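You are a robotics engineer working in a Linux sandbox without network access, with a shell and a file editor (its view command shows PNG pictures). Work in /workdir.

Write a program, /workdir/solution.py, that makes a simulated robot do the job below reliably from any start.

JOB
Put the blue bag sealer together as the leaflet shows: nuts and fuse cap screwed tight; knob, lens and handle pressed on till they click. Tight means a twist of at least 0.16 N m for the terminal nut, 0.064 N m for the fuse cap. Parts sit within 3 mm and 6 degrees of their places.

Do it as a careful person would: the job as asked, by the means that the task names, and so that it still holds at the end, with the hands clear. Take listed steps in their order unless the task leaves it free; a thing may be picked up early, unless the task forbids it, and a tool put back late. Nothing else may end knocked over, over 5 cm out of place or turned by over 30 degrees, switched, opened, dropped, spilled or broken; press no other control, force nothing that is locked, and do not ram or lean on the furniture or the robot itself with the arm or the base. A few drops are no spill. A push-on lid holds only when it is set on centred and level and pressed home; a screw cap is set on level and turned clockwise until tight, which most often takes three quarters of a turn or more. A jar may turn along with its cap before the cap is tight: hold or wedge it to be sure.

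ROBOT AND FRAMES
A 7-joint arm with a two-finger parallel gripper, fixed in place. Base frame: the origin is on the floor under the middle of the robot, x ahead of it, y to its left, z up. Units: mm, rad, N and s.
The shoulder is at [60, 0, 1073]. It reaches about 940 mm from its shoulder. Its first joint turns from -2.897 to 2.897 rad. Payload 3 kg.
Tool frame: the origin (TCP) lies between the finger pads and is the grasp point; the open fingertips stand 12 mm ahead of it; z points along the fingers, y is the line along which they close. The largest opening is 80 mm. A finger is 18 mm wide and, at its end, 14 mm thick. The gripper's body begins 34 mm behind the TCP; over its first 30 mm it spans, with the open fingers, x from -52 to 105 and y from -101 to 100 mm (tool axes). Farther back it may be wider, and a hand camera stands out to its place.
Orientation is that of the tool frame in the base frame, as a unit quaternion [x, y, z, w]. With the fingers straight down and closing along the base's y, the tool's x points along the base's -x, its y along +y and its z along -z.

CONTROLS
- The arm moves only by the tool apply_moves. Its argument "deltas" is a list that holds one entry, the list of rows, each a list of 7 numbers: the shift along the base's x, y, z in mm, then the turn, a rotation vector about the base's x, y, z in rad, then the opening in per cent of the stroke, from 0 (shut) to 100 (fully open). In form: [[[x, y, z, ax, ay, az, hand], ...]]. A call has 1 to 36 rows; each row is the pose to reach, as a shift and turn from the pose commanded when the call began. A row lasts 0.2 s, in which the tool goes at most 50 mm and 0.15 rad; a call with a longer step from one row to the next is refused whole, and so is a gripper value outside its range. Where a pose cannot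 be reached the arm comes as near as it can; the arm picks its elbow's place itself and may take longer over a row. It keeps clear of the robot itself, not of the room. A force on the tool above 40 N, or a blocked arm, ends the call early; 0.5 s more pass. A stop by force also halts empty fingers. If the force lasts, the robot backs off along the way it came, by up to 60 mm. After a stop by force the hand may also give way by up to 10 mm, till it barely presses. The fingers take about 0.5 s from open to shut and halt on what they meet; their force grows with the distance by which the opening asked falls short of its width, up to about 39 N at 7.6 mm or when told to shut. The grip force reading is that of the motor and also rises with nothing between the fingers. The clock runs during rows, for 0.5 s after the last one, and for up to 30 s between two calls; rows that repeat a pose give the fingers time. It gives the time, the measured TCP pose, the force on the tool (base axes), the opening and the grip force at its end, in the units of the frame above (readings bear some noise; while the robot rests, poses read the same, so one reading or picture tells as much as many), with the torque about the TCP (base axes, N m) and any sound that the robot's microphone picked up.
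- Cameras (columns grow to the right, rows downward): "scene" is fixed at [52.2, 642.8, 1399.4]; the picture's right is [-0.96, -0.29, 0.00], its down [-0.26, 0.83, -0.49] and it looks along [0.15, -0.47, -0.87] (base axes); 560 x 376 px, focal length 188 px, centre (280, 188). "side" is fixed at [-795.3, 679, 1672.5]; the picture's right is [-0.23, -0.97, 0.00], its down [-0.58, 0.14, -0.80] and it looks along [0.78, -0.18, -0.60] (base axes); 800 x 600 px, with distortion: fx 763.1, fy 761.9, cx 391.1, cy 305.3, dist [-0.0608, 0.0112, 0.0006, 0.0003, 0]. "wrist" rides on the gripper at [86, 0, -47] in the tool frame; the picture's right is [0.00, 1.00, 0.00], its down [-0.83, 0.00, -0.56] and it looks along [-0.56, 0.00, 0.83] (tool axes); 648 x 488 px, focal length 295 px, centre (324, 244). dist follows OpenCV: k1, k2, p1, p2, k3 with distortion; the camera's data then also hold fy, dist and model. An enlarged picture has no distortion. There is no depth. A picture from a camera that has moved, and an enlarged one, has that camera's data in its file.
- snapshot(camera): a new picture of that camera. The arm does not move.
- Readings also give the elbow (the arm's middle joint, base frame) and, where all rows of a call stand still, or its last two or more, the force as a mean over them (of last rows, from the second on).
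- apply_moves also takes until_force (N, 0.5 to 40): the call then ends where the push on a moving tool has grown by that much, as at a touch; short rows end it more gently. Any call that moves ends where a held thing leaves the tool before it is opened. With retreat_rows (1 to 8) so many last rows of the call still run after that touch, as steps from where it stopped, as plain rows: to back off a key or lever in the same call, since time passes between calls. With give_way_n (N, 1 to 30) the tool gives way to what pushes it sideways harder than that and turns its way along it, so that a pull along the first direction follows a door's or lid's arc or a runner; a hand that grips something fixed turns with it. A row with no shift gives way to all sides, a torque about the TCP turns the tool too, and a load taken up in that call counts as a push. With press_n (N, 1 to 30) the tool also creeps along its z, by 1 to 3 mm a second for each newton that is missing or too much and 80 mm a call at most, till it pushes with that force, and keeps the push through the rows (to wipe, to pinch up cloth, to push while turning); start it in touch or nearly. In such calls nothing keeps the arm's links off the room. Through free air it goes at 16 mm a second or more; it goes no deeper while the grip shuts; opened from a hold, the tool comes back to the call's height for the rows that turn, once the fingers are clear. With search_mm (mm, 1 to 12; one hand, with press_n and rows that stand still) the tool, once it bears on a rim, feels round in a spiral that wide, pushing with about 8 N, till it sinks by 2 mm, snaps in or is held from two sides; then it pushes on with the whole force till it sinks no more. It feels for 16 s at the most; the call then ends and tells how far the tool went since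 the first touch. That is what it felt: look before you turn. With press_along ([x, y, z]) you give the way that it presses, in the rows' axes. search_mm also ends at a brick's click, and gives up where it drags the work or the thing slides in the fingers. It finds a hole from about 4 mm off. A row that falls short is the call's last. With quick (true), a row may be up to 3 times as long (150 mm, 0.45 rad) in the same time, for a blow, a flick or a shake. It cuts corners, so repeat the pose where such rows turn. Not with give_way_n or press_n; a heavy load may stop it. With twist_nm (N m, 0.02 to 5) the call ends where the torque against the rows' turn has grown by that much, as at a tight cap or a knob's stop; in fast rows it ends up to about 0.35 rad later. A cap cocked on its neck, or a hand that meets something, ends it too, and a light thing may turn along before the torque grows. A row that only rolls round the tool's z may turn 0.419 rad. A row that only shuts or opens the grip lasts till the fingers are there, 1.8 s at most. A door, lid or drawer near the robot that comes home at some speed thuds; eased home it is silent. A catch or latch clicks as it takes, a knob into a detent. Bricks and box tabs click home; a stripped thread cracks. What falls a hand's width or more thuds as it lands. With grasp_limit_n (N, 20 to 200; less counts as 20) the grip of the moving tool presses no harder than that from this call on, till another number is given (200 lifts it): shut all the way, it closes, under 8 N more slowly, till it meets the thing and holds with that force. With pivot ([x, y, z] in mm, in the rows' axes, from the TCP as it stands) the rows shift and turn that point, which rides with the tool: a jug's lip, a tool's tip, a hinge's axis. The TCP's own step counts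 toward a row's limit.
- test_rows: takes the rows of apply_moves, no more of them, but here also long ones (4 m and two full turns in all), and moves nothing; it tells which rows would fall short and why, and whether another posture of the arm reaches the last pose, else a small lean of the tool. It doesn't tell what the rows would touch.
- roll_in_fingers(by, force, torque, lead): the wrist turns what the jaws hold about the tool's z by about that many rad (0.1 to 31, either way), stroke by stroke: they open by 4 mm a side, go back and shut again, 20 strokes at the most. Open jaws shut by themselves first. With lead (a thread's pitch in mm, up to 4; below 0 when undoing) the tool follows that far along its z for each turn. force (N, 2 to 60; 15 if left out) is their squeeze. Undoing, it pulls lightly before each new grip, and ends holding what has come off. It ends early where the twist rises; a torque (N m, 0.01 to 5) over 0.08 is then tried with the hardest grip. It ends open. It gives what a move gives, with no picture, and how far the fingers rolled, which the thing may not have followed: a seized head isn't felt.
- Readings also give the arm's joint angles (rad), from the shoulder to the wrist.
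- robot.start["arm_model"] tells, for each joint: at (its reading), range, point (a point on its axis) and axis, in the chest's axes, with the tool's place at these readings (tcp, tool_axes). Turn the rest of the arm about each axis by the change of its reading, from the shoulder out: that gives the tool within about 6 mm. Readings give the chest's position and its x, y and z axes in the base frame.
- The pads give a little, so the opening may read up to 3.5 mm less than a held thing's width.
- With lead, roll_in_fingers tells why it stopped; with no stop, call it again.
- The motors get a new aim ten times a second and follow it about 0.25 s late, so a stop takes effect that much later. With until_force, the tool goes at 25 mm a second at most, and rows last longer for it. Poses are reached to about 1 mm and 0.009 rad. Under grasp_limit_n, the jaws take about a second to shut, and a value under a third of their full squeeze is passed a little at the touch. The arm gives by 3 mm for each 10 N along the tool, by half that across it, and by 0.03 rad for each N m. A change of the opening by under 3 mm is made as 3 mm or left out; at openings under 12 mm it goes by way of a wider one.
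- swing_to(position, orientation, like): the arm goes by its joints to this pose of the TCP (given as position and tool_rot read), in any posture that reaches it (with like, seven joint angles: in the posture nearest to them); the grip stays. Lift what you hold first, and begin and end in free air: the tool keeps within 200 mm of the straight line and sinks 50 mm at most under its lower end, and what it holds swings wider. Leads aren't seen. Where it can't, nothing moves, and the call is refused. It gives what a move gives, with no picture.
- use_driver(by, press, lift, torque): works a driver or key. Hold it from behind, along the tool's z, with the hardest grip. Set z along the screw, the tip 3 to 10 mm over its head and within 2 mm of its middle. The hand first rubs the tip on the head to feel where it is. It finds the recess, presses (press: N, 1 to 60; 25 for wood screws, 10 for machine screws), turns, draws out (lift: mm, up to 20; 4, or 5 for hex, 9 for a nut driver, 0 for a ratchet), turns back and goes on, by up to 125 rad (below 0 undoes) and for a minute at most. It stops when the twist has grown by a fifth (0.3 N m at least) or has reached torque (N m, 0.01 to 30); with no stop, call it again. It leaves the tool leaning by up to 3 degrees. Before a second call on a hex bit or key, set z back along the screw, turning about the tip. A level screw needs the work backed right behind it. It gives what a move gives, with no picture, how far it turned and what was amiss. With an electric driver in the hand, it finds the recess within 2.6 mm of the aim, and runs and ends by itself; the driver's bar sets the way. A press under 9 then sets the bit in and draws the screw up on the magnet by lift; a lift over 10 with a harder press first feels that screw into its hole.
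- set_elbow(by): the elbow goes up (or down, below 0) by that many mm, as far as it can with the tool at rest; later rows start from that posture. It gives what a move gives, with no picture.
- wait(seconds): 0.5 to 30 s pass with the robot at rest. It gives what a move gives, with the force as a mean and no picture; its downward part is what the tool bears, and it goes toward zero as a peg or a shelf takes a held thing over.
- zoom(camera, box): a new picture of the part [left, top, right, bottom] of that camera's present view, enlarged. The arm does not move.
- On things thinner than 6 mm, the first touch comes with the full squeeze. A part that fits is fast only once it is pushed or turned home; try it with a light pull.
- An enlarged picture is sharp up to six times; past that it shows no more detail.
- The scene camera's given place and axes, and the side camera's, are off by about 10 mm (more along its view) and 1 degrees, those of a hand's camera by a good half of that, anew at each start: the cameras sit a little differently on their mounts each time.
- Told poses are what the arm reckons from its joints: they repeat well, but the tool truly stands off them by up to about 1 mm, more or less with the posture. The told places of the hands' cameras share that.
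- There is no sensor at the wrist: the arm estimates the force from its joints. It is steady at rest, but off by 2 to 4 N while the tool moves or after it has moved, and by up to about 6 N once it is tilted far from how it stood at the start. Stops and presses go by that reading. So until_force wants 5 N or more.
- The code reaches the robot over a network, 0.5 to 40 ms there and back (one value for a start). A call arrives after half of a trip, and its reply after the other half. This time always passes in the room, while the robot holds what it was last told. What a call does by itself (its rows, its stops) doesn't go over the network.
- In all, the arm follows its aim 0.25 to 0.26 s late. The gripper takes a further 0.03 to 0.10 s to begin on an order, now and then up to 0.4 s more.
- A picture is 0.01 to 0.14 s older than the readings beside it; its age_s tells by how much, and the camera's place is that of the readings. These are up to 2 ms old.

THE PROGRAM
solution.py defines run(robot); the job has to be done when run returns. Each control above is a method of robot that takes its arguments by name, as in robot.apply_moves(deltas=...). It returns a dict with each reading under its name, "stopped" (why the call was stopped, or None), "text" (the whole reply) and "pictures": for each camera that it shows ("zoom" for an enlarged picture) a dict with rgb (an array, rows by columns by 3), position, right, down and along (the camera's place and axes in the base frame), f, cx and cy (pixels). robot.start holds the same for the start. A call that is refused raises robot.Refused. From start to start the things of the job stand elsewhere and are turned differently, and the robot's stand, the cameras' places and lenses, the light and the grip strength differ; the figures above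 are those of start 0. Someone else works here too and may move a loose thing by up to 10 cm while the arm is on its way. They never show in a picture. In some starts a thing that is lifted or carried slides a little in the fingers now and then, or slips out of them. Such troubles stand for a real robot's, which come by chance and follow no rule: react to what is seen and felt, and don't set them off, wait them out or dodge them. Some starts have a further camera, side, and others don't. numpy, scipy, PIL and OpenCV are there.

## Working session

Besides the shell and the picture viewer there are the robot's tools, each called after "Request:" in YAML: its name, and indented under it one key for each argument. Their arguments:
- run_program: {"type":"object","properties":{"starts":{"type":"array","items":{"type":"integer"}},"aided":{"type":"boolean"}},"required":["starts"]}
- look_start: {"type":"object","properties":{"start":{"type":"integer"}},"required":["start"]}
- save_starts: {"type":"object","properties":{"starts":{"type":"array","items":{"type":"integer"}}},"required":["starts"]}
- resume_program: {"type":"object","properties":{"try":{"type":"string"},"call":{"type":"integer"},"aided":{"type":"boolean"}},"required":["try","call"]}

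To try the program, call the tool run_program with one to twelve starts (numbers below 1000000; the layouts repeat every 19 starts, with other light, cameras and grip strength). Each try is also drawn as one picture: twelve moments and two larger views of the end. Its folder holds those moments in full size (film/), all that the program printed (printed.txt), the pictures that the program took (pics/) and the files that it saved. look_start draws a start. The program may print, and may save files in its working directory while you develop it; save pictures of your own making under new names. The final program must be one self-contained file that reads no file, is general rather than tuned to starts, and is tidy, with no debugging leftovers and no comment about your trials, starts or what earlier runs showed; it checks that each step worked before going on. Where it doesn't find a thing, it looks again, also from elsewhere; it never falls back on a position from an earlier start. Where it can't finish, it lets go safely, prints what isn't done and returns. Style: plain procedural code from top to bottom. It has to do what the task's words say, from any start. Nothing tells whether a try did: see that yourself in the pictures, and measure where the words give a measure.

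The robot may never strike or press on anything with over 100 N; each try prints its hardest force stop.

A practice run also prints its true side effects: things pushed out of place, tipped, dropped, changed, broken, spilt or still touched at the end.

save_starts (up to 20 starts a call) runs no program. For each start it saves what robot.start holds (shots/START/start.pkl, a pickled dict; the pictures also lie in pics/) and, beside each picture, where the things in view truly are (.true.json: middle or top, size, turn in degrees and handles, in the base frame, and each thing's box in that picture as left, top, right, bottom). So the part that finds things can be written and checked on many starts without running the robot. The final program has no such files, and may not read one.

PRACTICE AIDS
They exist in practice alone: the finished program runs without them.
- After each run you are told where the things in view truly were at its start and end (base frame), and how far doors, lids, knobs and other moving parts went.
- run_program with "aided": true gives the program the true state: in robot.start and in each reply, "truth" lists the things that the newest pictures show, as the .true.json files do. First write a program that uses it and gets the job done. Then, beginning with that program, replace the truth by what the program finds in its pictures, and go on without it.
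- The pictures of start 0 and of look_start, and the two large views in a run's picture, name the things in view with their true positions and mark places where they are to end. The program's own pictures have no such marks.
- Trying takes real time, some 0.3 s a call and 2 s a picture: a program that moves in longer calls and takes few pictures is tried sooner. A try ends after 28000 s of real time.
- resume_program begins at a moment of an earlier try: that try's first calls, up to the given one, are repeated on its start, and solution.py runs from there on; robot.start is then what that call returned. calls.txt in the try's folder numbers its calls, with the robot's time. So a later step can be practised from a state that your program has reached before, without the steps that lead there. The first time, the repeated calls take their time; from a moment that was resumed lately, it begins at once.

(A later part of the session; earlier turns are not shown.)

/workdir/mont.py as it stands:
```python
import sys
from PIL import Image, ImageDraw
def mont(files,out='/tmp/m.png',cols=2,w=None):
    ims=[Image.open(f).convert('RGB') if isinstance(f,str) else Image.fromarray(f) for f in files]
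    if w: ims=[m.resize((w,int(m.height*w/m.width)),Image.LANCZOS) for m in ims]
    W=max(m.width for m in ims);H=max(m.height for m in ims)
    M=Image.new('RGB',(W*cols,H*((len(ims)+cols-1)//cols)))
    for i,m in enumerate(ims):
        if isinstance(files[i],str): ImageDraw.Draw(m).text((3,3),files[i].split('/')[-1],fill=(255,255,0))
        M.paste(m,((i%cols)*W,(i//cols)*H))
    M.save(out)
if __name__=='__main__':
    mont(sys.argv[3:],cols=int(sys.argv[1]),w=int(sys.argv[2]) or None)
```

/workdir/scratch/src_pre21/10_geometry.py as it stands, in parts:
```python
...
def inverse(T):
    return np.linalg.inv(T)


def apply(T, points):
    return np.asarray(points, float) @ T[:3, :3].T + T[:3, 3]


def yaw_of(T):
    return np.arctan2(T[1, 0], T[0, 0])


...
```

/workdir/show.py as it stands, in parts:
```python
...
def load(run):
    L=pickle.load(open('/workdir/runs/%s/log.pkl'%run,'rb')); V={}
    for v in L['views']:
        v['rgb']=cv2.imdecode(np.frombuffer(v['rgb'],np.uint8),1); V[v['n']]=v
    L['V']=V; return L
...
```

Request:
run_program:
  starts: [5,7,10,14,40,41,42,44,46,47,51,53]
  aided: true

```text
start 5: the program ran to its end; ended at 1152 s after 486 calls; force stops 0; side effects: none; picture: runs/023_start5/film.png
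truly, at the start (base frame, mm): blue sealer case middle [506.0, 383.0, 757.0], turned -47.0 degrees; insulating bar middle [181.0, 513.0, 718.0], turned -45.0 degrees; heating element middle [211.0, 543.0, 715.0], turned -45.0 degrees; clamp rail middle [273.0, 605.0, 718.0], turned -45.0 degrees; clamp rail middle [301.0, 634.0, 718.0], turned -45.0 degrees; strip cover middle [242.0, 574.0, 719.0], turned -45.0 degrees; ceramic fuse middle [665.0, 30.0, 722.0], turned -50.0 degrees; blue pressure arm middle [397.0, 290.0, 724.0], turned -39.0 degrees; hinge pin middle [760.0, 110.0, 720.0], turned -50.0 degrees; terminal nut middle [593.0, 115.0, 712.0], turned -107.0 degrees; terminal nut middle [672.0, 131.0, 712.0], turned 161.0 degrees; fuse cap middle [687.0, 67.0, 719.0], turned 91.0 degrees; timer knob middle [748.0, 152.0, 714.0], turned -56.0 degrees; lamp lens middle [668.0, -10.0, 713.0], turned 88.0 degrees; arm handle middle [699.0, 193.0, 716.0], turned -50.0 degrees; knob tray middle [679.0, 121.0, 712.0], turned -50.0 degrees
truly, at the end (base frame, mm): blue sealer case middle [506.0, 382.0, 757.0], turned -47.0 degrees; insulating bar middle [539.0, 365.0, 766.0], turned -47.0 degrees; heating element middle [539.0, 365.0, 771.0], turned -47.0 degrees; clamp rail middle [524.0, 350.0, 766.0], turned -47.0 degrees; clamp rail middle [555.0, 379.0, 766.0], turned -46.0 degrees; strip cover middle [540.0, 363.0, 768.0], turned -47.0 degrees; blue pressure arm middle [516.0, 390.0, 795.0], turned -47.0 degrees; hinge pin middle [419.0, 489.0, 797.0], turned -47.0 degrees; terminal nut middle [614.0, 284.0, 778.0], turned -168.0 degrees; terminal nut middle [464.0, 445.0, 778.0], turned 101.0 degrees; fuse cap middle [439.0, 401.0, 784.0], turned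 61.0 degrees; timer knob middle [504.0, 332.0, 773.0], turned -115.0 degrees; lamp lens middle [559.0, 273.0, 771.0], turned 59.0 degrees; arm handle middle [591.0, 310.0, 817.0], turned -47.0 degrees; bag sealer leaflet middle [806.0, 353.0, 841.0], turned -45.0 degrees; knob tray middle [679.0, 121.0, 712.0], turned -50.0 degrees

start 7: the program ran to its end; ended at 1163 s after 471 calls; force stops 0; side effects: none; picture: runs/023_start7/film.png
truly, at the start (base frame, mm): blue sealer case middle [455.0, 535.0, 757.0], turned -45.0 degrees; insulating bar middle [82.0, 671.0, 718.0], turned -49.0 degrees; heating element middle [114.0, 699.0, 715.0], turned -49.0 degrees; clamp rail middle [180.0, 757.0, 718.0], turned -49.0 degrees; clamp rail middle [210.0, 783.0, 718.0], turned -49.0 degrees; strip cover middle [147.0, 728.0, 719.0], turned -49.0 degrees; ceramic fuse middle [645.0, 138.0, 722.0], turned -43.0 degrees; blue pressure arm middle [388.0, 401.0, 724.0], turned -36.0 degrees; hinge pin middle [730.0, 229.0, 720.0], turned -43.0 degrees; terminal nut middle [550.0, 219.0, 712.0], turned -43.0 degrees; terminal nut middle [585.0, 165.0, 712.0], turned -179.0 degrees; fuse cap middle [593.0, 265.0, 719.0], turned -43.0 degrees; timer knob middle [637.0, 225.0, 714.0], turned -43.0 degrees; lamp lens middle [603.0, 351.0, 709.0], turned 157.0 degrees; arm handle middle [660.0, 304.0, 716.0], turned -43.0 degrees; knob tray middle [649.0, 230.0, 712.0], turned -43.0 degrees
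truly, at the end (base frame, mm): blue sealer case middle [455.0, 534.0, 757.0], turned -45.0 degrees; insulating bar middle [489.0, 518.0, 766.0], turned -45.0 degrees; heating element middle [488.0, 518.0, 771.0], turned -45.0 degrees; clamp rail middle [473.0, 502.0, 766.0], turned -45.0 degrees; clamp rail middle [504.0, 533.0, 766.0], turned -45.0 degrees; strip cover middle [490.0, 518.0, 768.0], turned -45.0 degrees; blue pressure arm middle [464.0, 542.0, 795.0], turned -45.0 degrees; hinge pin middle [364.0, 638.0, 797.0], turned -44.0 degrees; terminal nut middle [566.0, 440.0, 778.0], turned -99.0 degrees; terminal nut middle [411.0, 595.0, 778.0], turned 140.0 degrees; fuse cap middle [387.0, 551.0, 784.0], turned -73.0 degrees; timer knob middle [454.0, 484.0, 773.0], turned -70.0 degrees; lamp lens middle [511.0, 427.0, 771.0], turned 67.0 degrees; arm handle middle [542.0, 465.0, 817.0], turned -45.0 degrees; bag sealer leaflet middle [743.0, 495.0, 841.0], turned -43.0 degrees; icing crumb middle [524.0, 758.0, 942.0], turned -45.0 degrees

start 10: the program ran to its end; ended at 1235 s after 497 calls; force stops 0; side effects: none; picture: runs/023_start10/film.png
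truly, at the start (base frame, mm): blue sealer case middle [412.0, 410.0, 757.0], turned -45.0 degrees; insulating bar middle [85.0, 552.0, 718.0], turned -45.0 degrees; heating element middle [115.0, 582.0, 715.0], turned -45.0 degrees; clamp rail middle [177.0, 644.0, 718.0], turned -45.0 degrees; clamp rail middle [206.0, 673.0, 718.0], turned -45.0 degrees; strip cover middle [146.0, 613.0, 719.0], turned -45.0 degrees; ceramic fuse middle [569.0, 61.0, 722.0], turned -46.0 degrees; blue pressure arm middle [297.0, 313.0, 724.0], turned 119.0 degrees; hinge pin middle [659.0, 147.0, 720.0], turned -46.0 degrees; terminal nut middle [407.0, 149.0, 708.0], turned -76.0 degrees; terminal nut middle [482.0, 133.0, 712.0], turned 110.0 degrees; fuse cap middle [525.0, 70.0, 719.0], turned 9.0 degrees; timer knob middle [535.0, 152.0, 714.0], turned 132.0 degrees; lamp lens middle [590.0, 130.0, 713.0], turned 72.0 degrees; arm handle middle [593.0, 226.0, 716.0], turned -46.0 degrees; icing crumb middle [451.0, 676.0, 943.0], turned -45.0 degrees
truly, at the end (base frame, mm): blue sealer case middle [407.0, 407.0, 757.0], turned -45.0 degrees; insulating bar middle [441.0, 391.0, 766.0], turned -45.0 degrees; heating element middle [441.0, 391.0, 771.0], turned -45.0 degrees; clamp rail middle [455.0, 406.0, 766.0], turned -44.0 degrees; clamp rail middle [425.0, 375.0, 766.0], turned -45.0 degrees; strip cover middle [441.0, 390.0, 768.0], turned -45.0 degrees; blue pressure arm middle [415.0, 415.0, 795.0], turned -45.0 degrees; hinge pin middle [315.0, 510.0, 797.0], turned -44.0 degrees; terminal nut middle [519.0, 314.0, 778.0], turned -57.0 degrees; terminal nut middle [362.0, 469.0, 778.0], turned 52.0 degrees; fuse cap middle [339.0, 424.0, 784.0], turned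 10.0 degrees; timer knob middle [407.0, 357.0, 773.0], turned 104.0 degrees; lamp lens middle [464.0, 301.0, 771.0], turned 58.0 degrees; arm handle middle [494.0, 338.0, 817.0], turned -44.0 degrees; bag sealer leaflet middle [700.0, 389.0, 841.0], turned -45.0 degrees; knob tray middle [578.0, 153.0, 712.0], turned -46.0 degrees

start 14: the program ran to its end; ended at 1146 s after 485 calls; force stops 0; side effects: none; picture: runs/023_start14/film.png
truly, at the start (base frame, mm): blue sealer case middle [499.0, 491.0, 757.0], turned -46.0 degrees; insulating bar middle [142.0, 664.0, 718.0], turned -45.0 degrees; heating element middle [172.0, 694.0, 715.0], turned -45.0 degrees; clamp rail middle [234.0, 756.0, 718.0], turned -45.0 degrees; clamp rail middle [263.0, 784.0, 718.0], turned -45.0 degrees; strip cover middle [203.0, 725.0, 719.0], turned -45.0 degrees; ceramic fuse middle [705.0, 162.0, 722.0], turned -42.0 degrees; blue pressure arm middle [398.0, 423.0, 724.0], turned -39.0 degrees; hinge pin middle [788.0, 255.0, 720.0], turned -42.0 degrees; terminal nut middle [588.0, 233.0, 712.0], turned 63.0 degrees; terminal nut middle [711.0, 252.0, 712.0], turned -96.0 degrees; fuse cap middle [620.0, 263.0, 719.0], turned 22.0 degrees; timer knob middle [659.0, 300.0, 714.0], turned -27.0 degrees; lamp lens middle [658.0, 160.0, 713.0], turned 11.0 degrees; arm handle middle [717.0, 328.0, 716.0], turned -42.0 degrees; knob tray middle [707.0, 254.0, 712.0], turned -42.0 degrees
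truly, at the end (base frame, mm): blue sealer case middle [497.0, 491.0, 757.0], turned -46.0 degrees; insulating bar middle [529.0, 474.0, 766.0], turned -46.0 degrees; heating element middle [529.0, 474.0, 771.0], turned -47.0 degrees; clamp rail middle [514.0, 458.0, 766.0], turned -46.0 degrees; clamp rail middle [546.0, 489.0, 766.0], turned -47.0 degrees; strip cover middle [530.0, 472.0, 768.0], turned -47.0 degrees; blue pressure arm middle [505.0, 499.0, 795.0], turned -46.0 degrees; hinge pin middle [408.0, 597.0, 797.0], turned -47.0 degrees; terminal nut middle [606.0, 394.0, 778.0], turned 15.0 degrees; terminal nut middle [454.0, 554.0, 778.0], turned -158.0 degrees; fuse cap middle [430.0, 510.0, 784.0], turned -37.0 degrees; timer knob middle [495.0, 441.0, 773.0], turned -88.0 degrees; lamp lens middle [550.0, 383.0, 771.0], turned 9.0 degrees; arm handle middle [581.0, 420.0, 817.0], turned -47.0 degrees; bag sealer leaflet middle [826.0, 504.0, 841.0], turned -46.0 degrees; knob tray middle [707.0, 254.0, 712.0], turned -42.0 degrees

start 40: the program ran to its end; ended at 1464 s after 654 calls; force stops 0; side effects: none; picture: runs/023_start40/film.png
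truly, at the start (base frame, mm): blue sealer case middle [486.0, 357.0, 757.0], turned -44.0 degrees; insulating bar middle [127.0, 502.0, 718.0], turned -48.0 degrees; heating element middle [158.0, 530.0, 715.0], turned -48.0 degrees; clamp rail middle [224.0, 588.0, 718.0], turned -48.0 degrees; clamp rail middle [254.0, 614.0, 718.0], turned -48.0 degrees; strip cover middle [191.0, 559.0, 719.0], turned -48.0 degrees; ceramic fuse middle [665.0, -17.0, 722.0], turned -45.0 degrees; blue pressure arm middle [407.0, 261.0, 724.0], turned -54.0 degrees; hinge pin middle [753.0, 71.0, 720.0], turned -45.0 degrees; terminal nut middle [714.0, 105.0, 712.0], turned 157.0 degrees; terminal nut middle [639.0, 11.0, 712.0], turned -9.0 degrees; fuse cap middle [686.0, -39.0, 719.0], turned 148.0 degrees; timer knob middle [676.0, 62.0, 714.0], turned 13.0 degrees; lamp lens middle [628.0, 91.0, 713.0], turned 53.0 degrees; arm handle middle [673.0, 176.0, 716.0], turned -132.0 degrees; large serving basin middle [601.0, 618.0, 978.0], turned -43.0 degrees
truly, at the end (base frame, mm): blue sealer case middle [484.0, 356.0, 757.0], turned -44.0 degrees; insulating bar middle [517.0, 339.0, 766.0], turned -44.0 degrees; heating element middle [518.0, 339.0, 771.0], turned -44.0 degrees; clamp rail middle [503.0, 324.0, 766.0], turned -45.0 degrees; clamp rail middle [533.0, 355.0, 766.0], turned -45.0 degrees; strip cover middle [518.0, 338.0, 768.0], turned -45.0 degrees; ceramic fuse middle [416.0, 372.0, 778.0], turned -106.0 degrees; blue pressure arm middle [492.0, 364.0, 795.0], turned -45.0 degrees; hinge pin middle [392.0, 459.0, 797.0], turned -44.0 degrees; terminal nut middle [439.0, 417.0, 778.0], turned 96.0 degrees; terminal nut middle [596.0, 262.0, 778.0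], turned -86.0 degrees; fuse cap middle [416.0, 372.0, 784.0], turned 57.0 degrees; timer knob middle [484.0, 305.0, 773.0], turned -18.0 degrees; lamp lens middle [541.0, 249.0, 771.0], turned 22.0 degrees; arm handle middle [571.0, 287.0, 817.0], turned -45.0 degrees; bag sealer leaflet middle [779.0, 324.0, 841.0], turned -43.0 degrees
TROUBLE the pressure arm does not stay over the strip

start 41: the program ran to its end; ended at 2811 s after 1401 calls; force stops 1, the hardest at 40 N; side effects: none; picture: runs/023_start41/film.png
truly, at the start (base frame, mm): blue sealer case middle [489.0, 492.0, 757.0], turned -46.0 degrees; insulating bar middle [129.0, 640.0, 718.0], turned -44.0 degrees; heating element middle [158.0, 670.0, 715.0], turned -44.0 degrees; clamp rail middle [219.0, 733.0, 718.0], turned -44.0 degrees; clamp rail middle [247.0, 762.0, 718.0], turned -44.0 degrees; strip cover middle [189.0, 702.0, 719.0], turned -44.0 degrees; blue pressure arm middle [360.0, 430.0, 724.0], turned -52.0 degrees; hinge pin middle [740.0, 228.0, 720.0], turned -46.0 degrees; terminal nut middle [560.0, 229.0, 712.0], turned -46.0 degrees; terminal nut middle [690.0, 183.0, 712.0], turned -23.0 degrees; fuse cap middle [602.0, 300.0, 719.0], turned 146.0 degrees; timer knob middle [640.0, 212.0, 714.0], turned 114.0 degrees; lamp lens middle [503.0, 243.0, 709.0], turned -147.0 degrees; arm handle middle [675.0, 307.0, 716.0], turned -46.0 degrees; strip tray middle [187.0, 700.0, 708.0], turned -44.0 degrees
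truly, at the end (base frame, mm): blue sealer case middle [485.0, 491.0, 757.0], turned -46.0 degrees; insulating bar middle [519.0, 474.0, 766.0], turned -46.0 degrees; heating element middle [512.0, 467.0, 771.0], turned -41.0 degrees; clamp rail middle [222.0, 738.0, 718.0], turned -40.0 degrees; clamp rail middle [242.0, 757.0, 718.0], turned -44.0 degrees; strip cover middle [521.0, 472.0, 776.0], turned 139.0 degrees; blue pressure arm middle [359.0, 430.0, 724.0], turned -51.0 degrees; hinge pin middle [741.0, 228.0, 720.0], turned -46.0 degrees; terminal nut middle [595.0, 396.0, 778.0], turned -105.0 degrees; terminal nut middle [441.0, 553.0, 776.0], turned -77.0 degrees; fuse cap middle [418.0, 509.0, 784.0], turned 56.0 degrees; timer knob middle [484.0, 441.0, 773.0], turned 83.0 degrees; lamp lens middle [540.0, 384.0, 771.0], turned 123.0 degrees; arm handle middle [675.0, 307.0, 716.0], turned -46.0 degrees; knob tray middle [659.0, 234.0, 712.0], turned -46.0 degrees; strip tray middle [182.0, 695.0, 708.0], turned -44.0 degrees
TROUBLE the strip cover does not sit right

start 42: the program ran to its end; ended at 1111 s after 469 calls; force stops 0; side effects: none; picture: runs/023_start42/film.png
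truly, at the start (base frame, mm): blue sealer case middle [511.0, 451.0, 757.0], turned -39.0 degrees; insulating bar middle [169.0, 574.0, 718.0], turned -44.0 degrees; heating element middle [198.0, 604.0, 715.0], turned -44.0 degrees; clamp rail middle [259.0, 667.0, 718.0], turned -44.0 degrees; clamp rail middle [287.0, 696.0, 718.0], turned -44.0 degrees; strip cover middle [228.0, 636.0, 719.0], turned -44.0 degrees; ceramic fuse middle [683.0, 102.0, 722.0], turned -41.0 degrees; blue pressure arm middle [429.0, 349.0, 724.0], turned -45.0 degrees; hinge pin middle [764.0, 196.0, 720.0], turned -41.0 degrees; terminal nut middle [585.0, 180.0, 712.0], turned -41.0 degrees; terminal nut middle [630.0, 141.0, 712.0], turned -41.0 degrees; fuse cap middle [626.0, 228.0, 719.0], turned -41.0 degrees; timer knob middle [665.0, 175.0, 714.0], turned -68.0 degrees; lamp lens middle [728.0, 114.0, 713.0], turned -26.0 degrees; arm handle middle [692.0, 269.0, 716.0], turned -41.0 degrees; knob tray middle [683.0, 194.0, 712.0], turned -41.0 degrees
truly, at the end (base frame, mm): blue sealer case middle [511.0, 450.0, 757.0], turned -39.0 degrees; insulating bar middle [546.0, 438.0, 766.0], turned -39.0 degrees; heating element middle [547.0, 437.0, 771.0], turned -39.0 degrees; clamp rail middle [560.0, 454.0, 766.0], turned -38.0 degrees; clamp rail middle [533.0, 420.0, 766.0], turned -39.0 degrees; strip cover middle [546.0, 436.0, 768.0], turned -39.0 degrees; ceramic fuse middle [442.0, 460.0, 778.0], turned -69.0 degrees; blue pressure arm middle [519.0, 459.0, 795.0], turned -39.0 degrees; hinge pin middle [409.0, 543.0, 797.0], turned -38.0 degrees; terminal nut middle [460.0, 506.0, 778.0], turned -98.0 degrees; terminal nut middle [631.0, 368.0, 778.0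], turned -99.0 degrees; fuse cap middle [442.0, 459.0, 784.0], turned -70.0 degrees; timer knob middle [516.0, 400.0, 773.0], turned -94.0 degrees; lamp lens middle [578.0, 350.0, 771.0], turned -115.0 degrees; arm handle middle [605.0, 391.0, 817.0], turned -39.0 degrees; bag sealer leaflet middle [821.0, 427.0, 841.0], turned -46.0 degrees

start 44: the program ran to its end; ended at 1666 s after 624 calls; force stops 0; side effects: none; picture: runs/023_start44/film.png
truly, at the start (base frame, mm): blue sealer case middle [436.0, 500.0, 757.0], turned -46.0 degrees; insulating bar middle [88.0, 685.0, 718.0], turned -43.0 degrees; heating element middle [117.0, 715.0, 715.0], turned -43.0 degrees; clamp rail middle [177.0, 779.0, 718.0], turned -43.0 degrees; clamp rail middle [204.0, 808.0, 718.0], turned -43.0 degrees; strip cover middle [147.0, 747.0, 719.0], turned -43.0 degrees; ceramic fuse middle [631.0, 162.0, 722.0], turned -39.0 degrees; blue pressure arm middle [370.0, 412.0, 724.0], turned -43.0 degrees; hinge pin middle [709.0, 259.0, 720.0], turned -39.0 degrees; terminal nut middle [677.0, 192.0, 712.0], turned 92.0 degrees; terminal nut middle [520.0, 176.0, 708.0], turned -96.0 degrees; fuse cap middle [570.0, 286.0, 719.0], turned -39.0 degrees; timer knob middle [617.0, 248.0, 714.0], turned -39.0 degrees; lamp lens middle [660.0, 155.0, 713.0], turned 37.0 degrees; arm handle middle [651.0, 314.0, 716.0], turned 103.0 degrees; strip tray middle [145.0, 746.0, 708.0], turned -43.0 degrees
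truly, at the end (base frame, mm): blue sealer case middle [436.0, 500.0, 757.0], turned -46.0 degrees; insulating bar middle [469.0, 482.0, 766.0], turned -46.0 degrees; heating element middle [469.0, 483.0, 771.0], turned -46.0 degrees; clamp rail middle [452.0, 468.0, 766.0], turned 133.0 degrees; clamp rail middle [485.0, 497.0, 766.0], turned -46.0 degrees; strip cover middle [468.0, 482.0, 768.0], turned -47.0 degrees; blue pressure arm middle [445.0, 509.0, 795.0], turned -46.0 degrees; hinge pin middle [347.0, 606.0, 797.0], turned -46.0 degrees; terminal nut middle [393.0, 562.0, 778.0], turned -16.0 degrees; terminal nut middle [544.0, 403.0, 778.0], turned -143.0 degrees; fuse cap middle [368.0, 518.0, 784.0], turned -69.0 degrees; timer knob middle [434.0, 450.0, 773.0], turned -68.0 degrees; lamp lens middle [489.0, 392.0, 771.0], turned -58.0 degrees; arm handle middle [521.0, 429.0, 817.0], turned 133.0 degrees; bag sealer leaflet middle [735.0, 495.0, 841.0], turned -45.0 degrees; knob tray middle [629.0, 254.0, 712.0], turned -39.0 degrees
TROUBLE the front clamp rail does not sit right

start 46: the program ran to its end; ended at 1182 s after 530 calls; force stops 0; side effects: none; picture: runs/023_start46/film.png
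truly, at the start (base frame, mm): blue sealer case middle [440.0, 516.0, 757.0], turned -43.0 degrees; insulating bar middle [106.0, 653.0, 718.0], turned -40.0 degrees; heating element middle [133.0, 685.0, 715.0], turned -40.0 degrees; clamp rail middle [190.0, 752.0, 718.0], turned -40.0 degrees; clamp rail middle [216.0, 783.0, 718.0], turned -40.0 degrees; strip cover middle [161.0, 719.0, 719.0], turned -40.0 degrees; ceramic fuse middle [612.0, 173.0, 722.0], turned -45.0 degrees; blue pressure arm middle [369.0, 407.0, 724.0], turned -38.0 degrees; hinge pin middle [700.0, 261.0, 720.0], turned -45.0 degrees; terminal nut middle [509.0, 193.0, 708.0], turned 33.0 degrees; terminal nut middle [573.0, 182.0, 712.0], turned 22.0 degrees; fuse cap middle [530.0, 236.0, 719.0], turned -37.0 degrees; timer knob middle [607.0, 260.0, 714.0], turned -45.0 degrees; lamp lens middle [622.0, 106.0, 709.0], turned 126.0 degrees; arm handle middle [633.0, 339.0, 716.0], turned -45.0 degrees; knob tray middle [619.0, 265.0, 712.0], turned -45.0 degrees
truly, at the end (base frame, mm): blue sealer case middle [441.0, 514.0, 757.0], turned -43.0 degrees; insulating bar middle [475.0, 499.0, 766.0], turned -43.0 degrees; heating element middle [474.0, 499.0, 771.0], turned -43.0 degrees; clamp rail middle [460.0, 483.0, 766.0], turned -43.0 degrees; clamp rail middle [490.0, 514.0, 766.0], turned -43.0 degrees; strip cover middle [478.0, 495.0, 768.0], turned -43.0 degrees; ceramic fuse middle [373.0, 529.0, 778.0], turned -74.0 degrees; blue pressure arm middle [449.0, 523.0, 795.0], turned -43.0 degrees; hinge pin middle [347.0, 615.0, 797.0], turned -43.0 degrees; terminal nut middle [555.0, 424.0, 778.0], turned 7.0 degrees; terminal nut middle [394.0, 574.0, 778.0], turned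 11.0 degrees; fuse cap middle [372.0, 528.0, 784.0], turned -67.0 degrees; timer knob middle [442.0, 464.0, 773.0], turned -75.0 degrees; lamp lens middle [500.0, 409.0, 771.0], turned 50.0 degrees; arm handle middle [530.0, 448.0, 817.0], turned -43.0 degrees; bag sealer leaflet middle [742.0, 502.0, 841.0], turned -45.0 degrees
TROUBLE the pressure arm does not stay over the strip

start 47: the program ran to its end; ended at 1260 s after 510 calls; force stops 0; side effects: none; picture: runs/023_start47/film.png
truly, at the start (base frame, mm): blue sealer case middle [485.0, 487.0, 757.0], turned -44.0 degrees; insulating bar middle [124.0, 639.0, 718.0], turned -47.0 degrees; heating element middle [155.0, 667.0, 715.0], turned -47.0 degrees; clamp rail middle [220.0, 727.0, 718.0], turned -47.0 degrees; clamp rail middle [250.0, 754.0, 718.0], turned -47.0 degrees; strip cover middle [188.0, 697.0, 719.0], turned -47.0 degrees; ceramic fuse middle [647.0, 138.0, 722.0], turned -45.0 degrees; blue pressure arm middle [381.0, 401.0, 724.0], turned -56.0 degrees; hinge pin middle [735.0, 226.0, 720.0], turned -45.0 degrees; terminal nut middle [568.0, 244.0, 712.0], turned -148.0 degrees; terminal nut middle [598.0, 180.0, 712.0], turned -45.0 degrees; fuse cap middle [550.0, 195.0, 719.0], turned -151.0 degrees; timer knob middle [642.0, 225.0, 714.0], turned -45.0 degrees; lamp lens middle [699.0, 112.0, 709.0], turned -174.0 degrees; arm handle middle [671.0, 316.0, 716.0], turned -14.0 degrees; strip tray middle [186.0, 696.0, 708.0], turned -47.0 degrees
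truly, at the end (base frame, mm): blue sealer case middle [482.0, 486.0, 757.0], turned -44.0 degrees; insulating bar middle [514.0, 470.0, 766.0], turned -44.0 degrees; heating element middle [515.0, 470.0, 771.0], turned -44.0 degrees; clamp rail middle [500.0, 454.0, 766.0], turned -44.0 degrees; clamp rail middle [530.0, 485.0, 766.0], turned -44.0 degrees; strip cover middle [514.0, 470.0, 768.0], turned -45.0 degrees; ceramic fuse middle [414.0, 502.0, 778.0], turned -74.0 degrees; blue pressure arm middle [490.0, 494.0, 795.0], turned -44.0 degrees; hinge pin middle [389.0, 588.0, 797.0], turned -43.0 degrees; terminal nut middle [594.0, 393.0, 778.0], turned 136.0 degrees; terminal nut middle [436.0, 546.0, 778.0], turned -132.0 degrees; fuse cap middle [414.0, 502.0, 784.0], turned -151.0 degrees; timer knob middle [482.0, 435.0, 773.0], turned -61.0 degrees; lamp lens middle [539.0, 380.0, 771.0], turned 95.0 degrees; arm handle middle [569.0, 418.0, 817.0], turned 134.0 degrees; bag sealer leaflet middle [771.0, 459.0, 841.0], turned -45.0 degrees

start 51: the program ran to its end; ended at 1594 s after 541 calls; force stops 0; side effects: none; picture: runs/023_start51/film.png
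truly, at the start (base frame, mm): blue sealer case middle [417.0, 418.0, 757.0], turned -43.0 degrees; insulating bar middle [70.0, 543.0, 718.0], turned -48.0 degrees; heating element middle [102.0, 571.0, 715.0], turned -48.0 degrees; clamp rail middle [167.0, 630.0, 718.0], turned -48.0 degrees; clamp rail middle [197.0, 656.0, 718.0], turned -48.0 degrees; strip cover middle [135.0, 600.0, 719.0], turned -48.0 degrees; ceramic fuse middle [579.0, 50.0, 722.0], turned -50.0 degrees; blue pressure arm middle [347.0, 319.0, 724.0], turned 126.0 degrees; hinge pin middle [674.0, 130.0, 720.0], turned -50.0 degrees; terminal nut middle [494.0, 142.0, 712.0], turned -50.0 degrees; terminal nut middle [513.0, 104.0, 712.0], turned 91.0 degrees; fuse cap middle [562.0, 166.0, 719.0], turned -20.0 degrees; timer knob middle [605.0, 129.0, 714.0], turned -74.0 degrees; lamp lens middle [627.0, 68.0, 713.0], turned -135.0 degrees; arm handle middle [614.0, 213.0, 716.0], turned -50.0 degrees; knob tray middle [594.0, 141.0, 712.0], turned -50.0 degrees
truly, at the end (base frame, mm): blue sealer case middle [413.0, 418.0, 757.0], turned -43.0 degrees; insulating bar middle [447.0, 403.0, 766.0], turned -43.0 degrees; heating element middle [446.0, 403.0, 771.0], turned -43.0 degrees; clamp rail middle [432.0, 388.0, 766.0], turned -44.0 degrees; clamp rail middle [462.0, 419.0, 766.0], turned -43.0 degrees; strip cover middle [447.0, 402.0, 768.0], turned -43.0 degrees; blue pressure arm middle [421.0, 427.0, 795.0], turned -43.0 degrees; hinge pin middle [319.0, 520.0, 797.0], turned -43.0 degrees; terminal nut middle [527.0, 327.0, 778.0], turned -109.0 degrees; terminal nut middle [367.0, 478.0, 778.0], turned 49.0 degrees; fuse cap middle [345.0, 433.0, 784.0], turned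 -34.0 degrees; timer knob middle [414.0, 368.0, 773.0], turned -119.0 degrees; lamp lens middle [472.0, 313.0, 771.0], turned 164.0 degrees; arm handle middle [501.0, 351.0, 817.0], turned -44.0 degrees; bag sealer leaflet middle [711.0, 394.0, 841.0], turned -43.0 degrees; knob tray middle [594.0, 141.0, 712.0], turned -50.0 degrees
TROUBLE the front clamp rail does not sit right

start 53: the program ran to its end; ended at 1252 s after 504 calls; force stops 0; side effects: none; picture: runs/023_start53/film.png
truly, at the start (base frame, mm): blue sealer case middle [393.0, 467.0, 757.0], turned -51.0 degrees; insulating bar middle [61.0, 637.0, 718.0], turned -48.0 degrees; heating element middle [93.0, 665.0, 715.0], turned -48.0 degrees; clamp rail middle [159.0, 723.0, 718.0], turned -48.0 degrees; clamp rail middle [189.0, 750.0, 718.0], turned -48.0 degrees; strip cover middle [126.0, 694.0, 719.0], turned -48.0 degrees; ceramic fuse middle [610.0, 112.0, 722.0], turned -37.0 degrees; blue pressure arm middle [278.0, 401.0, 724.0], turned -41.0 degrees; hinge pin middle [686.0, 211.0, 720.0], turned -37.0 degrees; terminal nut middle [529.0, 245.0, 712.0], turned 105.0 degrees; terminal nut middle [649.0, 161.0, 712.0], turned 136.0 degrees; fuse cap middle [600.0, 333.0, 719.0], turned 48.0 degrees; timer knob middle [570.0, 191.0, 714.0], turned 141.0 degrees; lamp lens middle [601.0, 143.0, 713.0], turned 61.0 degrees; arm handle middle [638.0, 253.0, 716.0], turned -41.0 degrees; strip tray middle [124.0, 693.0, 708.0], turned -48.0 degrees
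truly, at the end (base frame, mm): blue sealer case middle [391.0, 465.0, 757.0], turned -50.0 degrees; insulating bar middle [423.0, 446.0, 766.0], turned -50.0 degrees; heating element middle [423.0, 446.0, 771.0], turned -50.0 degrees; clamp rail middle [406.0, 432.0, 766.0], turned -50.0 degrees; clamp rail middle [439.0, 460.0, 766.0], turned -50.0 degrees; strip cover middle [423.0, 445.0, 768.0], turned -50.0 degrees; ceramic fuse middle [325.0, 489.0, 778.0], turned -64.0 degrees; blue pressure arm middle [400.0, 473.0, 795.0], turned -50.0 degrees; hinge pin middle [309.0, 577.0, 797.0], turned -50.0 degrees; terminal nut middle [352.0, 531.0, 778.0], turned -30.0 degrees; terminal nut middle [493.0, 362.0, 778.0], turned 77.0 degrees; fuse cap middle [325.0, 488.0, 784.0], turned 46.0 degrees; timer knob middle [386.0, 415.0, 773.0], turned 112.0 degrees; lamp lens middle [437.0, 354.0, 771.0], turned 26.0 degrees; arm handle middle [471.0, 389.0, 817.0], turned -50.0 degrees; bag sealer leaflet middle [712.0, 469.0, 841.0], turned -46.0 degrees
```

```bash
cd /workdir; ./py rep.py 023 6 | cut -c1-140
```

```text
===== 023_start5
 ## lamp lens
    held#399 True 0.55 0.66 [ 1.3 0. -0.3] [ 0 -90 0] w 15.8
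 ## pressure arm
    held#416 True 0.73 0.73 [ 2.1 0.2 -0. ] [ -2 -43 5] w 36.2
    held#422 True 0.67 0.68 [-2. 0.1 -0.8] [ 0 52 6] w 35.8
 ## handle
   END [] real 956
===== 023_start7
 ## insulating bar
    held#43 True 0.90 0.89 [ 0.6 -0. -1.8] [ 0 -78 1] w 20.9
 ## strip cover
    held#208 True 0.29 0.56 [-0.1 -0.1 -9.1] [ 0 -49 8] w 27.7
 ## hinge pin
    held#435 False 0.23 0.23 [0. 0. 0.] [0 0 0] w 14.4
 ## handle
    held#455 True 0.52 0.52 [-2.5 0.2 0.8] [ 1 -2 6] w 45.2
   END [] real 935
===== 023_start10
 ## insulating bar
    held#32 True 0.95 0.95 [ 0.2 -0. -2.4] [ 0 -46 1] w 21.0
 ## terminal nut at the free end
    #134 apply {} [ 180.4 -187.8 38.1] F [1.3, 1.2, -1.3] w 0.0 | stopped in row 5: the held thing left the tool
    held#135 False 0.00 0.25 [0. 0. 0.] [0 0 0] w 0.0
    !! LOOK_FOR terminal nut at the free end
 ## lamp lens
    held#385 True 0.36 0.49 [0.4 0.1 1.9] [ 0 -56 0] w 16.0
 ## pressure arm
    INSPECT arm False 0.68 0.68 0.84 0.84 [ 0.2 1.6 -0.1] [ 0 2 14]
    TRUE blue pressure arm [ 0.1 14.2 92.7] yaw 1 tilt 0 [ 70. 116.]
 ## handle
   END [] real 1024
===== 023_start14
 ## handle
   END [] real 915
===== 023_start40
 ## back clamp rail
    #226 apply {} [-315.3 19. 38.4] F [-1.8, 1.1, -2.4] w 0.0 | stopped in row 4: the held thing left the tool
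    held#227 False 0.31 0.56 [-1.4 0.7 -6.7] [-1 83 -2] w 0.0
    !! LOOK_FOR back clamp rail
 ## pressure arm
    held#456 True 0.51 0.53 [ 3.9 -0.2 -0.2] [ 3 -26 -7] w 35.7
    held#468 True 0.53 0.57 [-1.9 -0.2 1. ] [ 1 66 4] w 35.7
    held#478 True 0.54 0.52 [-1.5 -0.1 0.2] [ 1 44 1] w 35.7
    set_on False [ 0.3 -0.2 44.8]
    !! SET_DOWN at [ 28.6 -124.8 47.6] hand z [0.21, -0.01, -0.98] slant 0.02 low 11.0
    !! LOOK_FOR pressure arm
 ## hinge pin
    held#593 False 0.24 0.24 [ 0. 0. -0.] [0 0 0] w 14.3
 ## handle
    INSPECT handle False 0.61 0.61 0.29 0.43 None
    TRUE arm handle [109.8 12.3 114.5] yaw -1 tilt 0 [105. 125.]
    INSPECT handle False 0.64 0.64 0.33 0.52 [6. 1.9 6.5] [ 1 -120 -19]
    TRUE arm handle [110. 12.4 114.5] yaw -1 tilt 0 [105. 125.]
   TROUBLE the pressure arm does not stay over the strip
   END ['handle'] real 1314
===== 023_start41
 ## terminal nut by the hinge
    set_on False [ 0.1 -0.8 14. ]
    !! SET_DOWN at [361.9 -68.2 18.7] hand z [0.0, 0.0, -1.0] slant 0.01 low 4.1
    !! LOOK_FOR terminal nut by the hinge
    look#139 False 0.46 0.46 0.00 None at None
    grip False w 80.1 force 0.2 at [361.8 -68.7 64.5 heading 2.09 wrist 0.22
    !! LOOK_FOR terminal nut by the hinge
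 ## strip cover
    set_on False [ 0. 0.1 12.4]
    !! SET_DOWN at [-329. -64.8 23.3] hand z [-0.0, 0.0, -1.0] slant 0.00 low 12.6
    !! LOOK_FOR strip cover
    choice [ 0. 0. -4.] !! REGRASP cost 158 lean/roll 3.14 -0.00 pitch -0.00 head -3.11 swing 0.0 gap 4.2 low 13.3 1.0s
    choice [ 0. 0. -4.] !! REGRASP cost 158 lean/roll 3.14 -0.00 pitch -0.00 head -3.11 swing 0.0 gap 5.5 low 13.3 0.6s
    #574 apply uf [-358.1 -73.2 100.1] F [-2.1, -2.3, 1.9] w 27.6 | stopped in row 6: the force on the tool passed its limit at 
   TROUBLE the strip cover does not sit right
 ## pressure arm
    held#876 True 0.31 0.57 [-4.1 -0.6 -3.2] [ 5 102 -7] w 36.3
    held#880 True 0.60 0.69 [-2.6 -0.1 4.9] [ 1 79 -3] w 36.3
    set_on False [ 0.3 0.3 44.6]
    !! SET_DOWN at [ -15.2 -135.8 70.8] hand z [0.3, 0.0, -0.96] slant 0.02 low 34.7
    !! LOOK_FOR pressure arm
    held#957 True 0.72 0.72 [-2.6 0.1 -1.6] [ 0 17 1] w 36.6
===== 023_start42
 ## handle
   END [] real 891
===== 023_start44
 ## back clamp rail
    held#216 True 0.75 0.83 [-2.1 -0.1 -4.4] [ 0 -31 2] w 12.1
 ## front clamp rail
    INSPECT rail False 0.66 0.66 0.74 0.76 [-1.2 -2.2 -0.6] [ 1 -24 1]
    TRUE clamp rail [ 35. -10.9 71.2] yaw 0 tilt 22 [65. 78.]
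    TRUE clamp rail [35.2 33. 63.1] yaw 0 tilt 0 [60. 69.]
    held#279 True 0.32 0.79 [-4.7 0.1 7.8] [-1 83 -1] w 11.9
    INSPECT rail False 0.69 0.69 0.75 0.77 [-2. -2.1 -0.3] [ 2 -25 1]
    TRUE clamp rail [ 34.3 -11.6 71.3] yaw 180 tilt 21 [65. 78.]
   TROUBLE the front clamp rail does not sit right
 ## pressure arm
    look#533 False 0.14 0.14 0.14 None at None
    grip False w 79.9 force 0.0 at [ 38.3 -106.3 166.4 heading -3.07 wrist 0.73
    !! LOOK_FOR pressure arm
 ## handle
   END ['front clamp rail'] real 1590
===== 023_start46
 ## pressure arm
    held#435 True 0.48 0.51 [-1.9 0.2 -1. ] [-3 55 8] w 36.7
 ## handle
   TROUBLE the pressure arm does not stay over the strip
   END ['handle'] real 954
===== 023_start47
 ## front clamp rail
    INSPECT rail False 0.69 0.69 0.71 0.81 [-5.4 -2.3 0.8] [ 0 47 -1]
    TRUE clamp rail [ 35.8 -10.3 71.8] yaw 0 tilt 22 [65. 78.]
    TRUE clamp rail [35.6 33.6 63.9] yaw 0 tilt 0 [60. 69.]
 ## handle
   END [] real 1055
===== 023_start51
 ## front clamp rail
    INSPECT rail False 0.69 0.69 0.67 0.75 [-3.8 -1.9 3.1] [-1 31 1]
    TRUE clamp rail [ 34. -10.7 71.4] yaw 1 tilt 21 [65. 78.]
    TRUE clamp rail [35.2 34.5 63.4] yaw 1 tilt 0 [60. 69.]
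    grip False w 79.9 force 0.1 at [105.8 -11.8 130.5 heading 3.14 wrist 0.92
    grip False w 79.6 force 0.0 at [ 64.4 -9.9 126.9 heading 3.13 wrist 0.83
    grip False w 79.9 force 0.0 at [ 64.9 -10.8 126.8 heading 3.13 wrist 0.83
   TROUBLE the front clamp rail does not sit right
 ## pressure arm
    held#482 True 0.75 0.77 [-0.3 0.2 -3.1] [1 4 0] w 35.8
 ## handle
   END ['front clamp rail'] real 1557
===== 023_start53
 ## lamp lens
    look#356 False 0.00 0.16 0.16 None at None
    grip False w 80.0 force 0.0 at [383. -48.4 152.5 heading 2.08 wrist 0.17
    !! LOOK_FOR lamp lens
 ## pressure arm
    held#410 True 0.63 0.77 [-3. -0.6 3.1] [ -1 152 12] w 35.8
 ## hinge pin
    !! LOOK_FOR hinge pin
 ## handle
   END [] real 1244
```

```bash
cd /workdir && for s in 44 51; do grep -A22 "## front clamp" runs/023_start$s/dev.txt | grep -v choice | cut -c1-150; done; grep -A40 "## heating" runs/023_start41/dev.txt | grep -v choice | cut -c1-150 | head -36
```

```text
## front clamp rail
   look#248 True 0.91 0.91 0.91 [ 0.4 -0.1 -0. ] [0 0 0] at [-382.     3.6   12. ] [-2  0 57]
   look#250 True 0.82 0.82 0.70 [-0.1 -0.1 -0.3] [0 0 0] at [-382.1    3.5   11.7] [-2  0 56]
  grip True w 11.9 force 41.1 at [-351.7    5.5   26.8 heading -3.09 wrist 0.21
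   held#255 True 0.70 0.70 [-0.3 -0.1 -0.3] [0 1 3] w 11.9
   transport True [ 65.3 -10.1 106.7] 6.6s
   held#258 True 0.76 0.75 [0. 0. 0.] [ 0  1 -1] w 11.9
   case#258 True 0.76 0.76 [ 0.3 -0.2  0.3] [0 0 1]
   held#260 True 0.81 0.82 [-0.  0. -0.] [ 0  0 -1] w 11.9
   case#260 True 0.74 0.74 [-0.1  0.1 -0.1] [0 0 0]
   held#263 True 0.83 0.83 [ 0.  -0.   0.1] [0 4 2] w 11.9
  set_on True [-0.3  0.2  8.8]
   case#268 True 0.66 0.66 [0.1 0.  0.1] [ 0  0 -2]
   seat#268 3.7 0.66 0.66 0.74 0.76 [-1.2 -2.2 -0.6] [  1 -24   1]
  INSPECT rail False 0.66 0.66 0.74 0.76 [-1.2 -2.2 -0.6] [  1 -24   1]
   TRUE clamp rail [ 35.  -10.9  71.2] yaw 0 tilt 22 [65. 78.]
   TRUE clamp rail [35.2 33.  63.1] yaw 0 tilt 0 [60. 69.]
   look#270 True 0.79 0.76 0.81 [-2.1  0.1  0. ] [18 81 -1] at [ 31.7 -12.2  59.3] [20 56  0]
   look#273 True 0.63 0.63 0.71 [0.6 0.3 1.3] [ 20 -13   0] at [ 32.4 -11.9  60.5] [40 43 -1]
## front clamp rail
   look#233 True 0.89 0.89 0.89 [-0.   0.2  0. ] [0 0 1] at [-324.6  -17.2   12.6] [ -1   2 -84]
   look#235 True 0.86 0.86 0.87 [-0.3 -0.1  0.2] [0 0 0] at [-324.9  -17.2   12.8] [ -1   2 -84]
  grip True w 12.1 force 35.8 at [-295.4  -20.1   28.  heading 3.06 wrist 0.15
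   held#240 True 0.78 0.78 [0.3 0.  0.1] [ 0 -3 -3] w 12.1
   transport True [ 64.3 -10.2 107.2] 5.4s
   held#243 True 0.84 0.84 [-0.2 -0.   0.3] [0 9 1] w 12.1
   case#243 True 0.77 0.77 [-0.2 -0.4  0.4] [0 0 1]
   held#245 True 0.87 0.87 [-0.1 -0.   0. ] [1 2 1] w 12.1
   case#245 True 0.76 0.76 [-0.3 -0.  -0.4] [0 0 1]
   held#248 True 0.89 0.90 [-0.  -0.   0.4] [ 1 12  1] w 12.1
  set_on True [-0.5  0.3  9.3]
   case#253 True 0.69 0.69 [0.4 0.4 0.2] [ 0 -1 -2]
   seat#253 7.0 0.69 0.69 0.67 0.75 [-3.8 -1.9  3.1] [-1 31  1]
  INSPECT rail False 0.69 0.69 0.67 0.75 [-3.8 -1.9  3.1] [-1 31  1]
   TRUE clamp rail [ 34.  -10.7  71.4] yaw 1 tilt 21 [65. 78.]
   TRUE clamp rail [35.2 34.5 63.4] yaw 1 tilt 0 [60. 69.]
   look#256 True 0.45 0.77 0.78 [6.4 0.1 0.2] [ -2 -54   0] at [ 37.6 -11.8  63. ] [ -2 -22   1]
   look#259 True 0.64 0.66 0.62 [-2.6 -0.   3.5] [14 21  0] at [ 35.  -11.8  66.5] [11 -1  1]
## heating element
   look#45 True 0.77 0.77 0.77 [ 0.2 -0.4  0. ] [0 0 1] at [-358.  -114.    11.8] [ 0  1 33]
   look#47 True 0.71 0.71 0.65 [0.1 0.2 0.2] [0 0 0] at [-358.  -113.8   12. ] [ 0  0 33]
  grip True w 4.8 force 44.9 at [-278.  -111.9   20.3 heading -3.10 wrist 0.27
   held#52 True 0.77 0.70 [-0.8  0.  -0.1] [ 0  1 -1] w 4.8
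   transport True [115.4  12.1  98.2] 5.0s
   held#55 True 0.73 0.62 [-0.2 -0.  -0.8] [ 0 -7  0] w 4.8
   case#55 True 0.75 0.75 [-0.1  0.1  0.2] [0 0 0]
   held#57 True 0.75 0.72 [ 0.3 -0.   0.1] [0 0 0] w 4.8
   case#57 True 0.78 0.78 [-0.1 -0.2 -0.1] [0 0 1]
   held#59 True 0.78 0.71 [0.2 0.  0. ] [ 0 -1  0] w 4.8
   case#59 True 0.78 0.78 [-0.  -0.  -0.1] [0 0 0]
   held#61 True 0.70 0.69 [-0.5 -0.1  0.3] [ 1 11  2] w 4.8
  set_on True [-0.8 -0.6  6. ]
   case#66 True 0.77 0.77 [-0.1  0.4  0. ] [0 0 0]
   seat#66 2.1 0.77 0.77 0.63 0.60 [ 0.6 -1.2  1. ] [ 0 -5  6]
  INSPECT element True 0.77 0.77 0.63 0.60 [ 0.6 -1.2  1. ] [ 0 -5  6]
   TRUE heating element [35.8 11.1 74.6] yaw 0 tilt 3 [68. 82.]
== state 2 after call 66 t 122.7 real 212
## terminal nut by the hinge
   look#68 True 0.91 0.91 0.91 [ 0.  0. -0.] [0 0 0] at [361.5 -70.    3.4] [-1  0 -1]
   look#70 True 0.93 0.93 0.95 [-0.1  0.1 -0.2] [0 0 0] at [361.4 -69.8   3.2] [-1  0 -1]
  grip True w 21.9 force 44.9 at [360.9 -69.8  18.2 heading 2.09 wrist 0.22
   held#75 True 0.95 0.94 [0.8 0.1 0.3] [1 0 0] w 21.9
   transport True [-74.6  11.2 111.6] 5.2s
   held#78 True 0.87 0.86 [-0.3 -0.   0.1] [0 1 0] w 21.9
   case#78 True 0.65 0.65 [-0.2 -0.2 -0.1] [ 0  0 -1]
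   held#80 True 0.87 0.87 [-0.2 -0.   0.1] [0 1 0] w 21.9
   case#80 True 0.62 0.62 [-0.3  0.  -0.1] [0 0 0]
  #81 apply {'until_force': 8.0} [-74.8  12.7  95.6] F [-3.8, -2.2, 1.3] w 21.9 | stopped in row 4: touch
  #82 apply {'until_force': 8.0} [-75.   12.3  95.6] F [-3.1, -2.9, 0.3] w 21.9 | stopped in row 4: touch
   held#83 True 0.85 0.85 [-0.1 -0.   0.1] [0 1 0] w 21.9
   held#85 True 0.86 0.86 [-0.2 -0.   0.1] [0 1 0] w 21.9
   case#85 True 0.62 0.62 [ 0.2  0.1 -0. ] [0 0 0]
  #86 apply {'until_force': 8.0} [-75.6  12.   95.7] F [-2.5, -3.5, 0.8] w 21.9 | stopped in row 4: touch
  #87 apply {'until_force': 8.0} [-75.   12.1  95.5] F [-1.7, -3.4, 1.4] w 21.9 | stopped in row 4: touch
```

```bash
cd /workdir && ./py show.py 023_start44 263 268:rail; cp /tmp/m.png /tmp/m1.png; ./py show.py 023_start41 61 66; ./py -c "
import cv2,numpy as np
a=cv2.imread('/tmp/m1.png');b=cv2.imread('/tmp/m.png');cv2.imwrite('/tmp/m.png',np.vstack([a,b]))"; cat > scratch/t_true.py <<'E'
import sys
RUN=sys.argv[1]; name=sys.argv[2]; lo,hi=int(sys.argv[3]),int(sys.argv[4])
sys.argv=['x']
from show import *
np.set_printoptions(suppress=True,precision=1,linewidth=200)
L=load(RUN); 
for v in L['views']:
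    if lo<=v['n']<=hi:
        F=[f for f in L['fits'] if f[0]=='case' and f[3][-1]<=v['n']]; C=F[-1][1]
        for t in v['truth'] or []:
            if name in t['name']: print(v['n'],t['name'],apply(inverse(C),t['centre']),'yaw',round(t['yaw']-np.degrees(yaw_of(C)),1),'tilt',t['tilt'],np.array(t['foot_top_z'])-702,'tool',apply(inverse(C),v['tool'][:3,3]))
E
./py scratch/t_true.py 023_start44 rail 258 268;  ./py scratch/t_true.py 023_start41 element 52 70; ./py scratch/t_true.py 023_start44 cover 263 263
```

```text
263 [('rail', 0.83, 'fit_near_or_far'), ('rail', 0.83, 'fit_near_or_far')]
268 [('rail', 0.74, 'fit_near_or_far'), ('rail', 0.76, 'fit_near_or_far')]
61 [('element', 0.7, 'fit_near_or_far'), ('element', 0.69, 'fit_near_or_far')]
66 [('case', 0.77, 'fit_near_or_far'), ('element', 0.63, 'fit_near_or_far'), ('element', 0.6, 'fit_near_or_far')]
258 clamp rail [ 34.2 -10.   95.2] yaw -0.5 tilt 0 [ 91. 101.] tool [ 65.4  -9.5 106.5]
258 clamp rail [35.2 33.1 63.1] yaw -0.5 tilt 0 [60. 69.] tool [ 65.4  -9.5 106.5]
260 clamp rail [ 35.7 -10.2  80.3] yaw 0.5 tilt 0 [76. 86.] tool [66.7 -9.3 91.6]
260 clamp rail [35.3 32.9 63.2] yaw -0.5 tilt 0 [60. 69.] tool [66.7 -9.3 91.6]
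263 clamp rail [ 35.7 -10.2  73.3] yaw 0.5 tilt 0 [69. 78.] tool [65.7 -9.7 84.4]
263 clamp rail [35.3 32.9 63.2] yaw -0.5 tilt 0 [60. 69.] tool [65.7 -9.7 84.4]
268 clamp rail [ 35.  -10.9  71.2] yaw -0.4 tilt 22 [65. 78.] tool [ 65.5  -9.2 124.8]
268 clamp rail [35.2 33.  63.1] yaw -0.4 tilt 0 [60. 69.] tool [ 65.5  -9.2 124.8]
52 heating element [-357.8 -114.4   24.7] yaw 1.9 tilt 0 [24. 26.] tool [-277.6 -112.4   32.8]
55 heating element [35.5 11.3 89.5] yaw -0.1 tilt 1 [88. 91.] tool [115.7  11.4  98.1]
57 heating element [37.  12.9 86.6] yaw -0.1 tilt 0 [86. 87.] tool [116.8  11.6  94.1]
59 heating element [36.4 12.2 85.6] yaw -0.1 tilt 0 [85. 86.] tool [115.7  11.8  93. ]
61 heating element [35.7 11.5 76.6] yaw -0.1 tilt 3 [72. 82.] tool [115.1  11.4  81.9]
66 heating element [35.8 11.1 74.6] yaw -0.1 tilt 3 [68. 82.] tool [115.1  11.  125.7]
68 heating element [35.8 11.1 74.6] yaw -0.1 tilt 3 [68. 82.] tool [361.9 -70.5 154.1]
70 heating element [35.8 11.1 74.6] yaw -0.1 tilt 3 [68. 82.] tool [361.4 -70.   63.8]
263 strip cover [34.5 10.3 65.3] yaw -0.5 tilt 5 [60. 72.] tool [65.7 -9.7 84.4]
```

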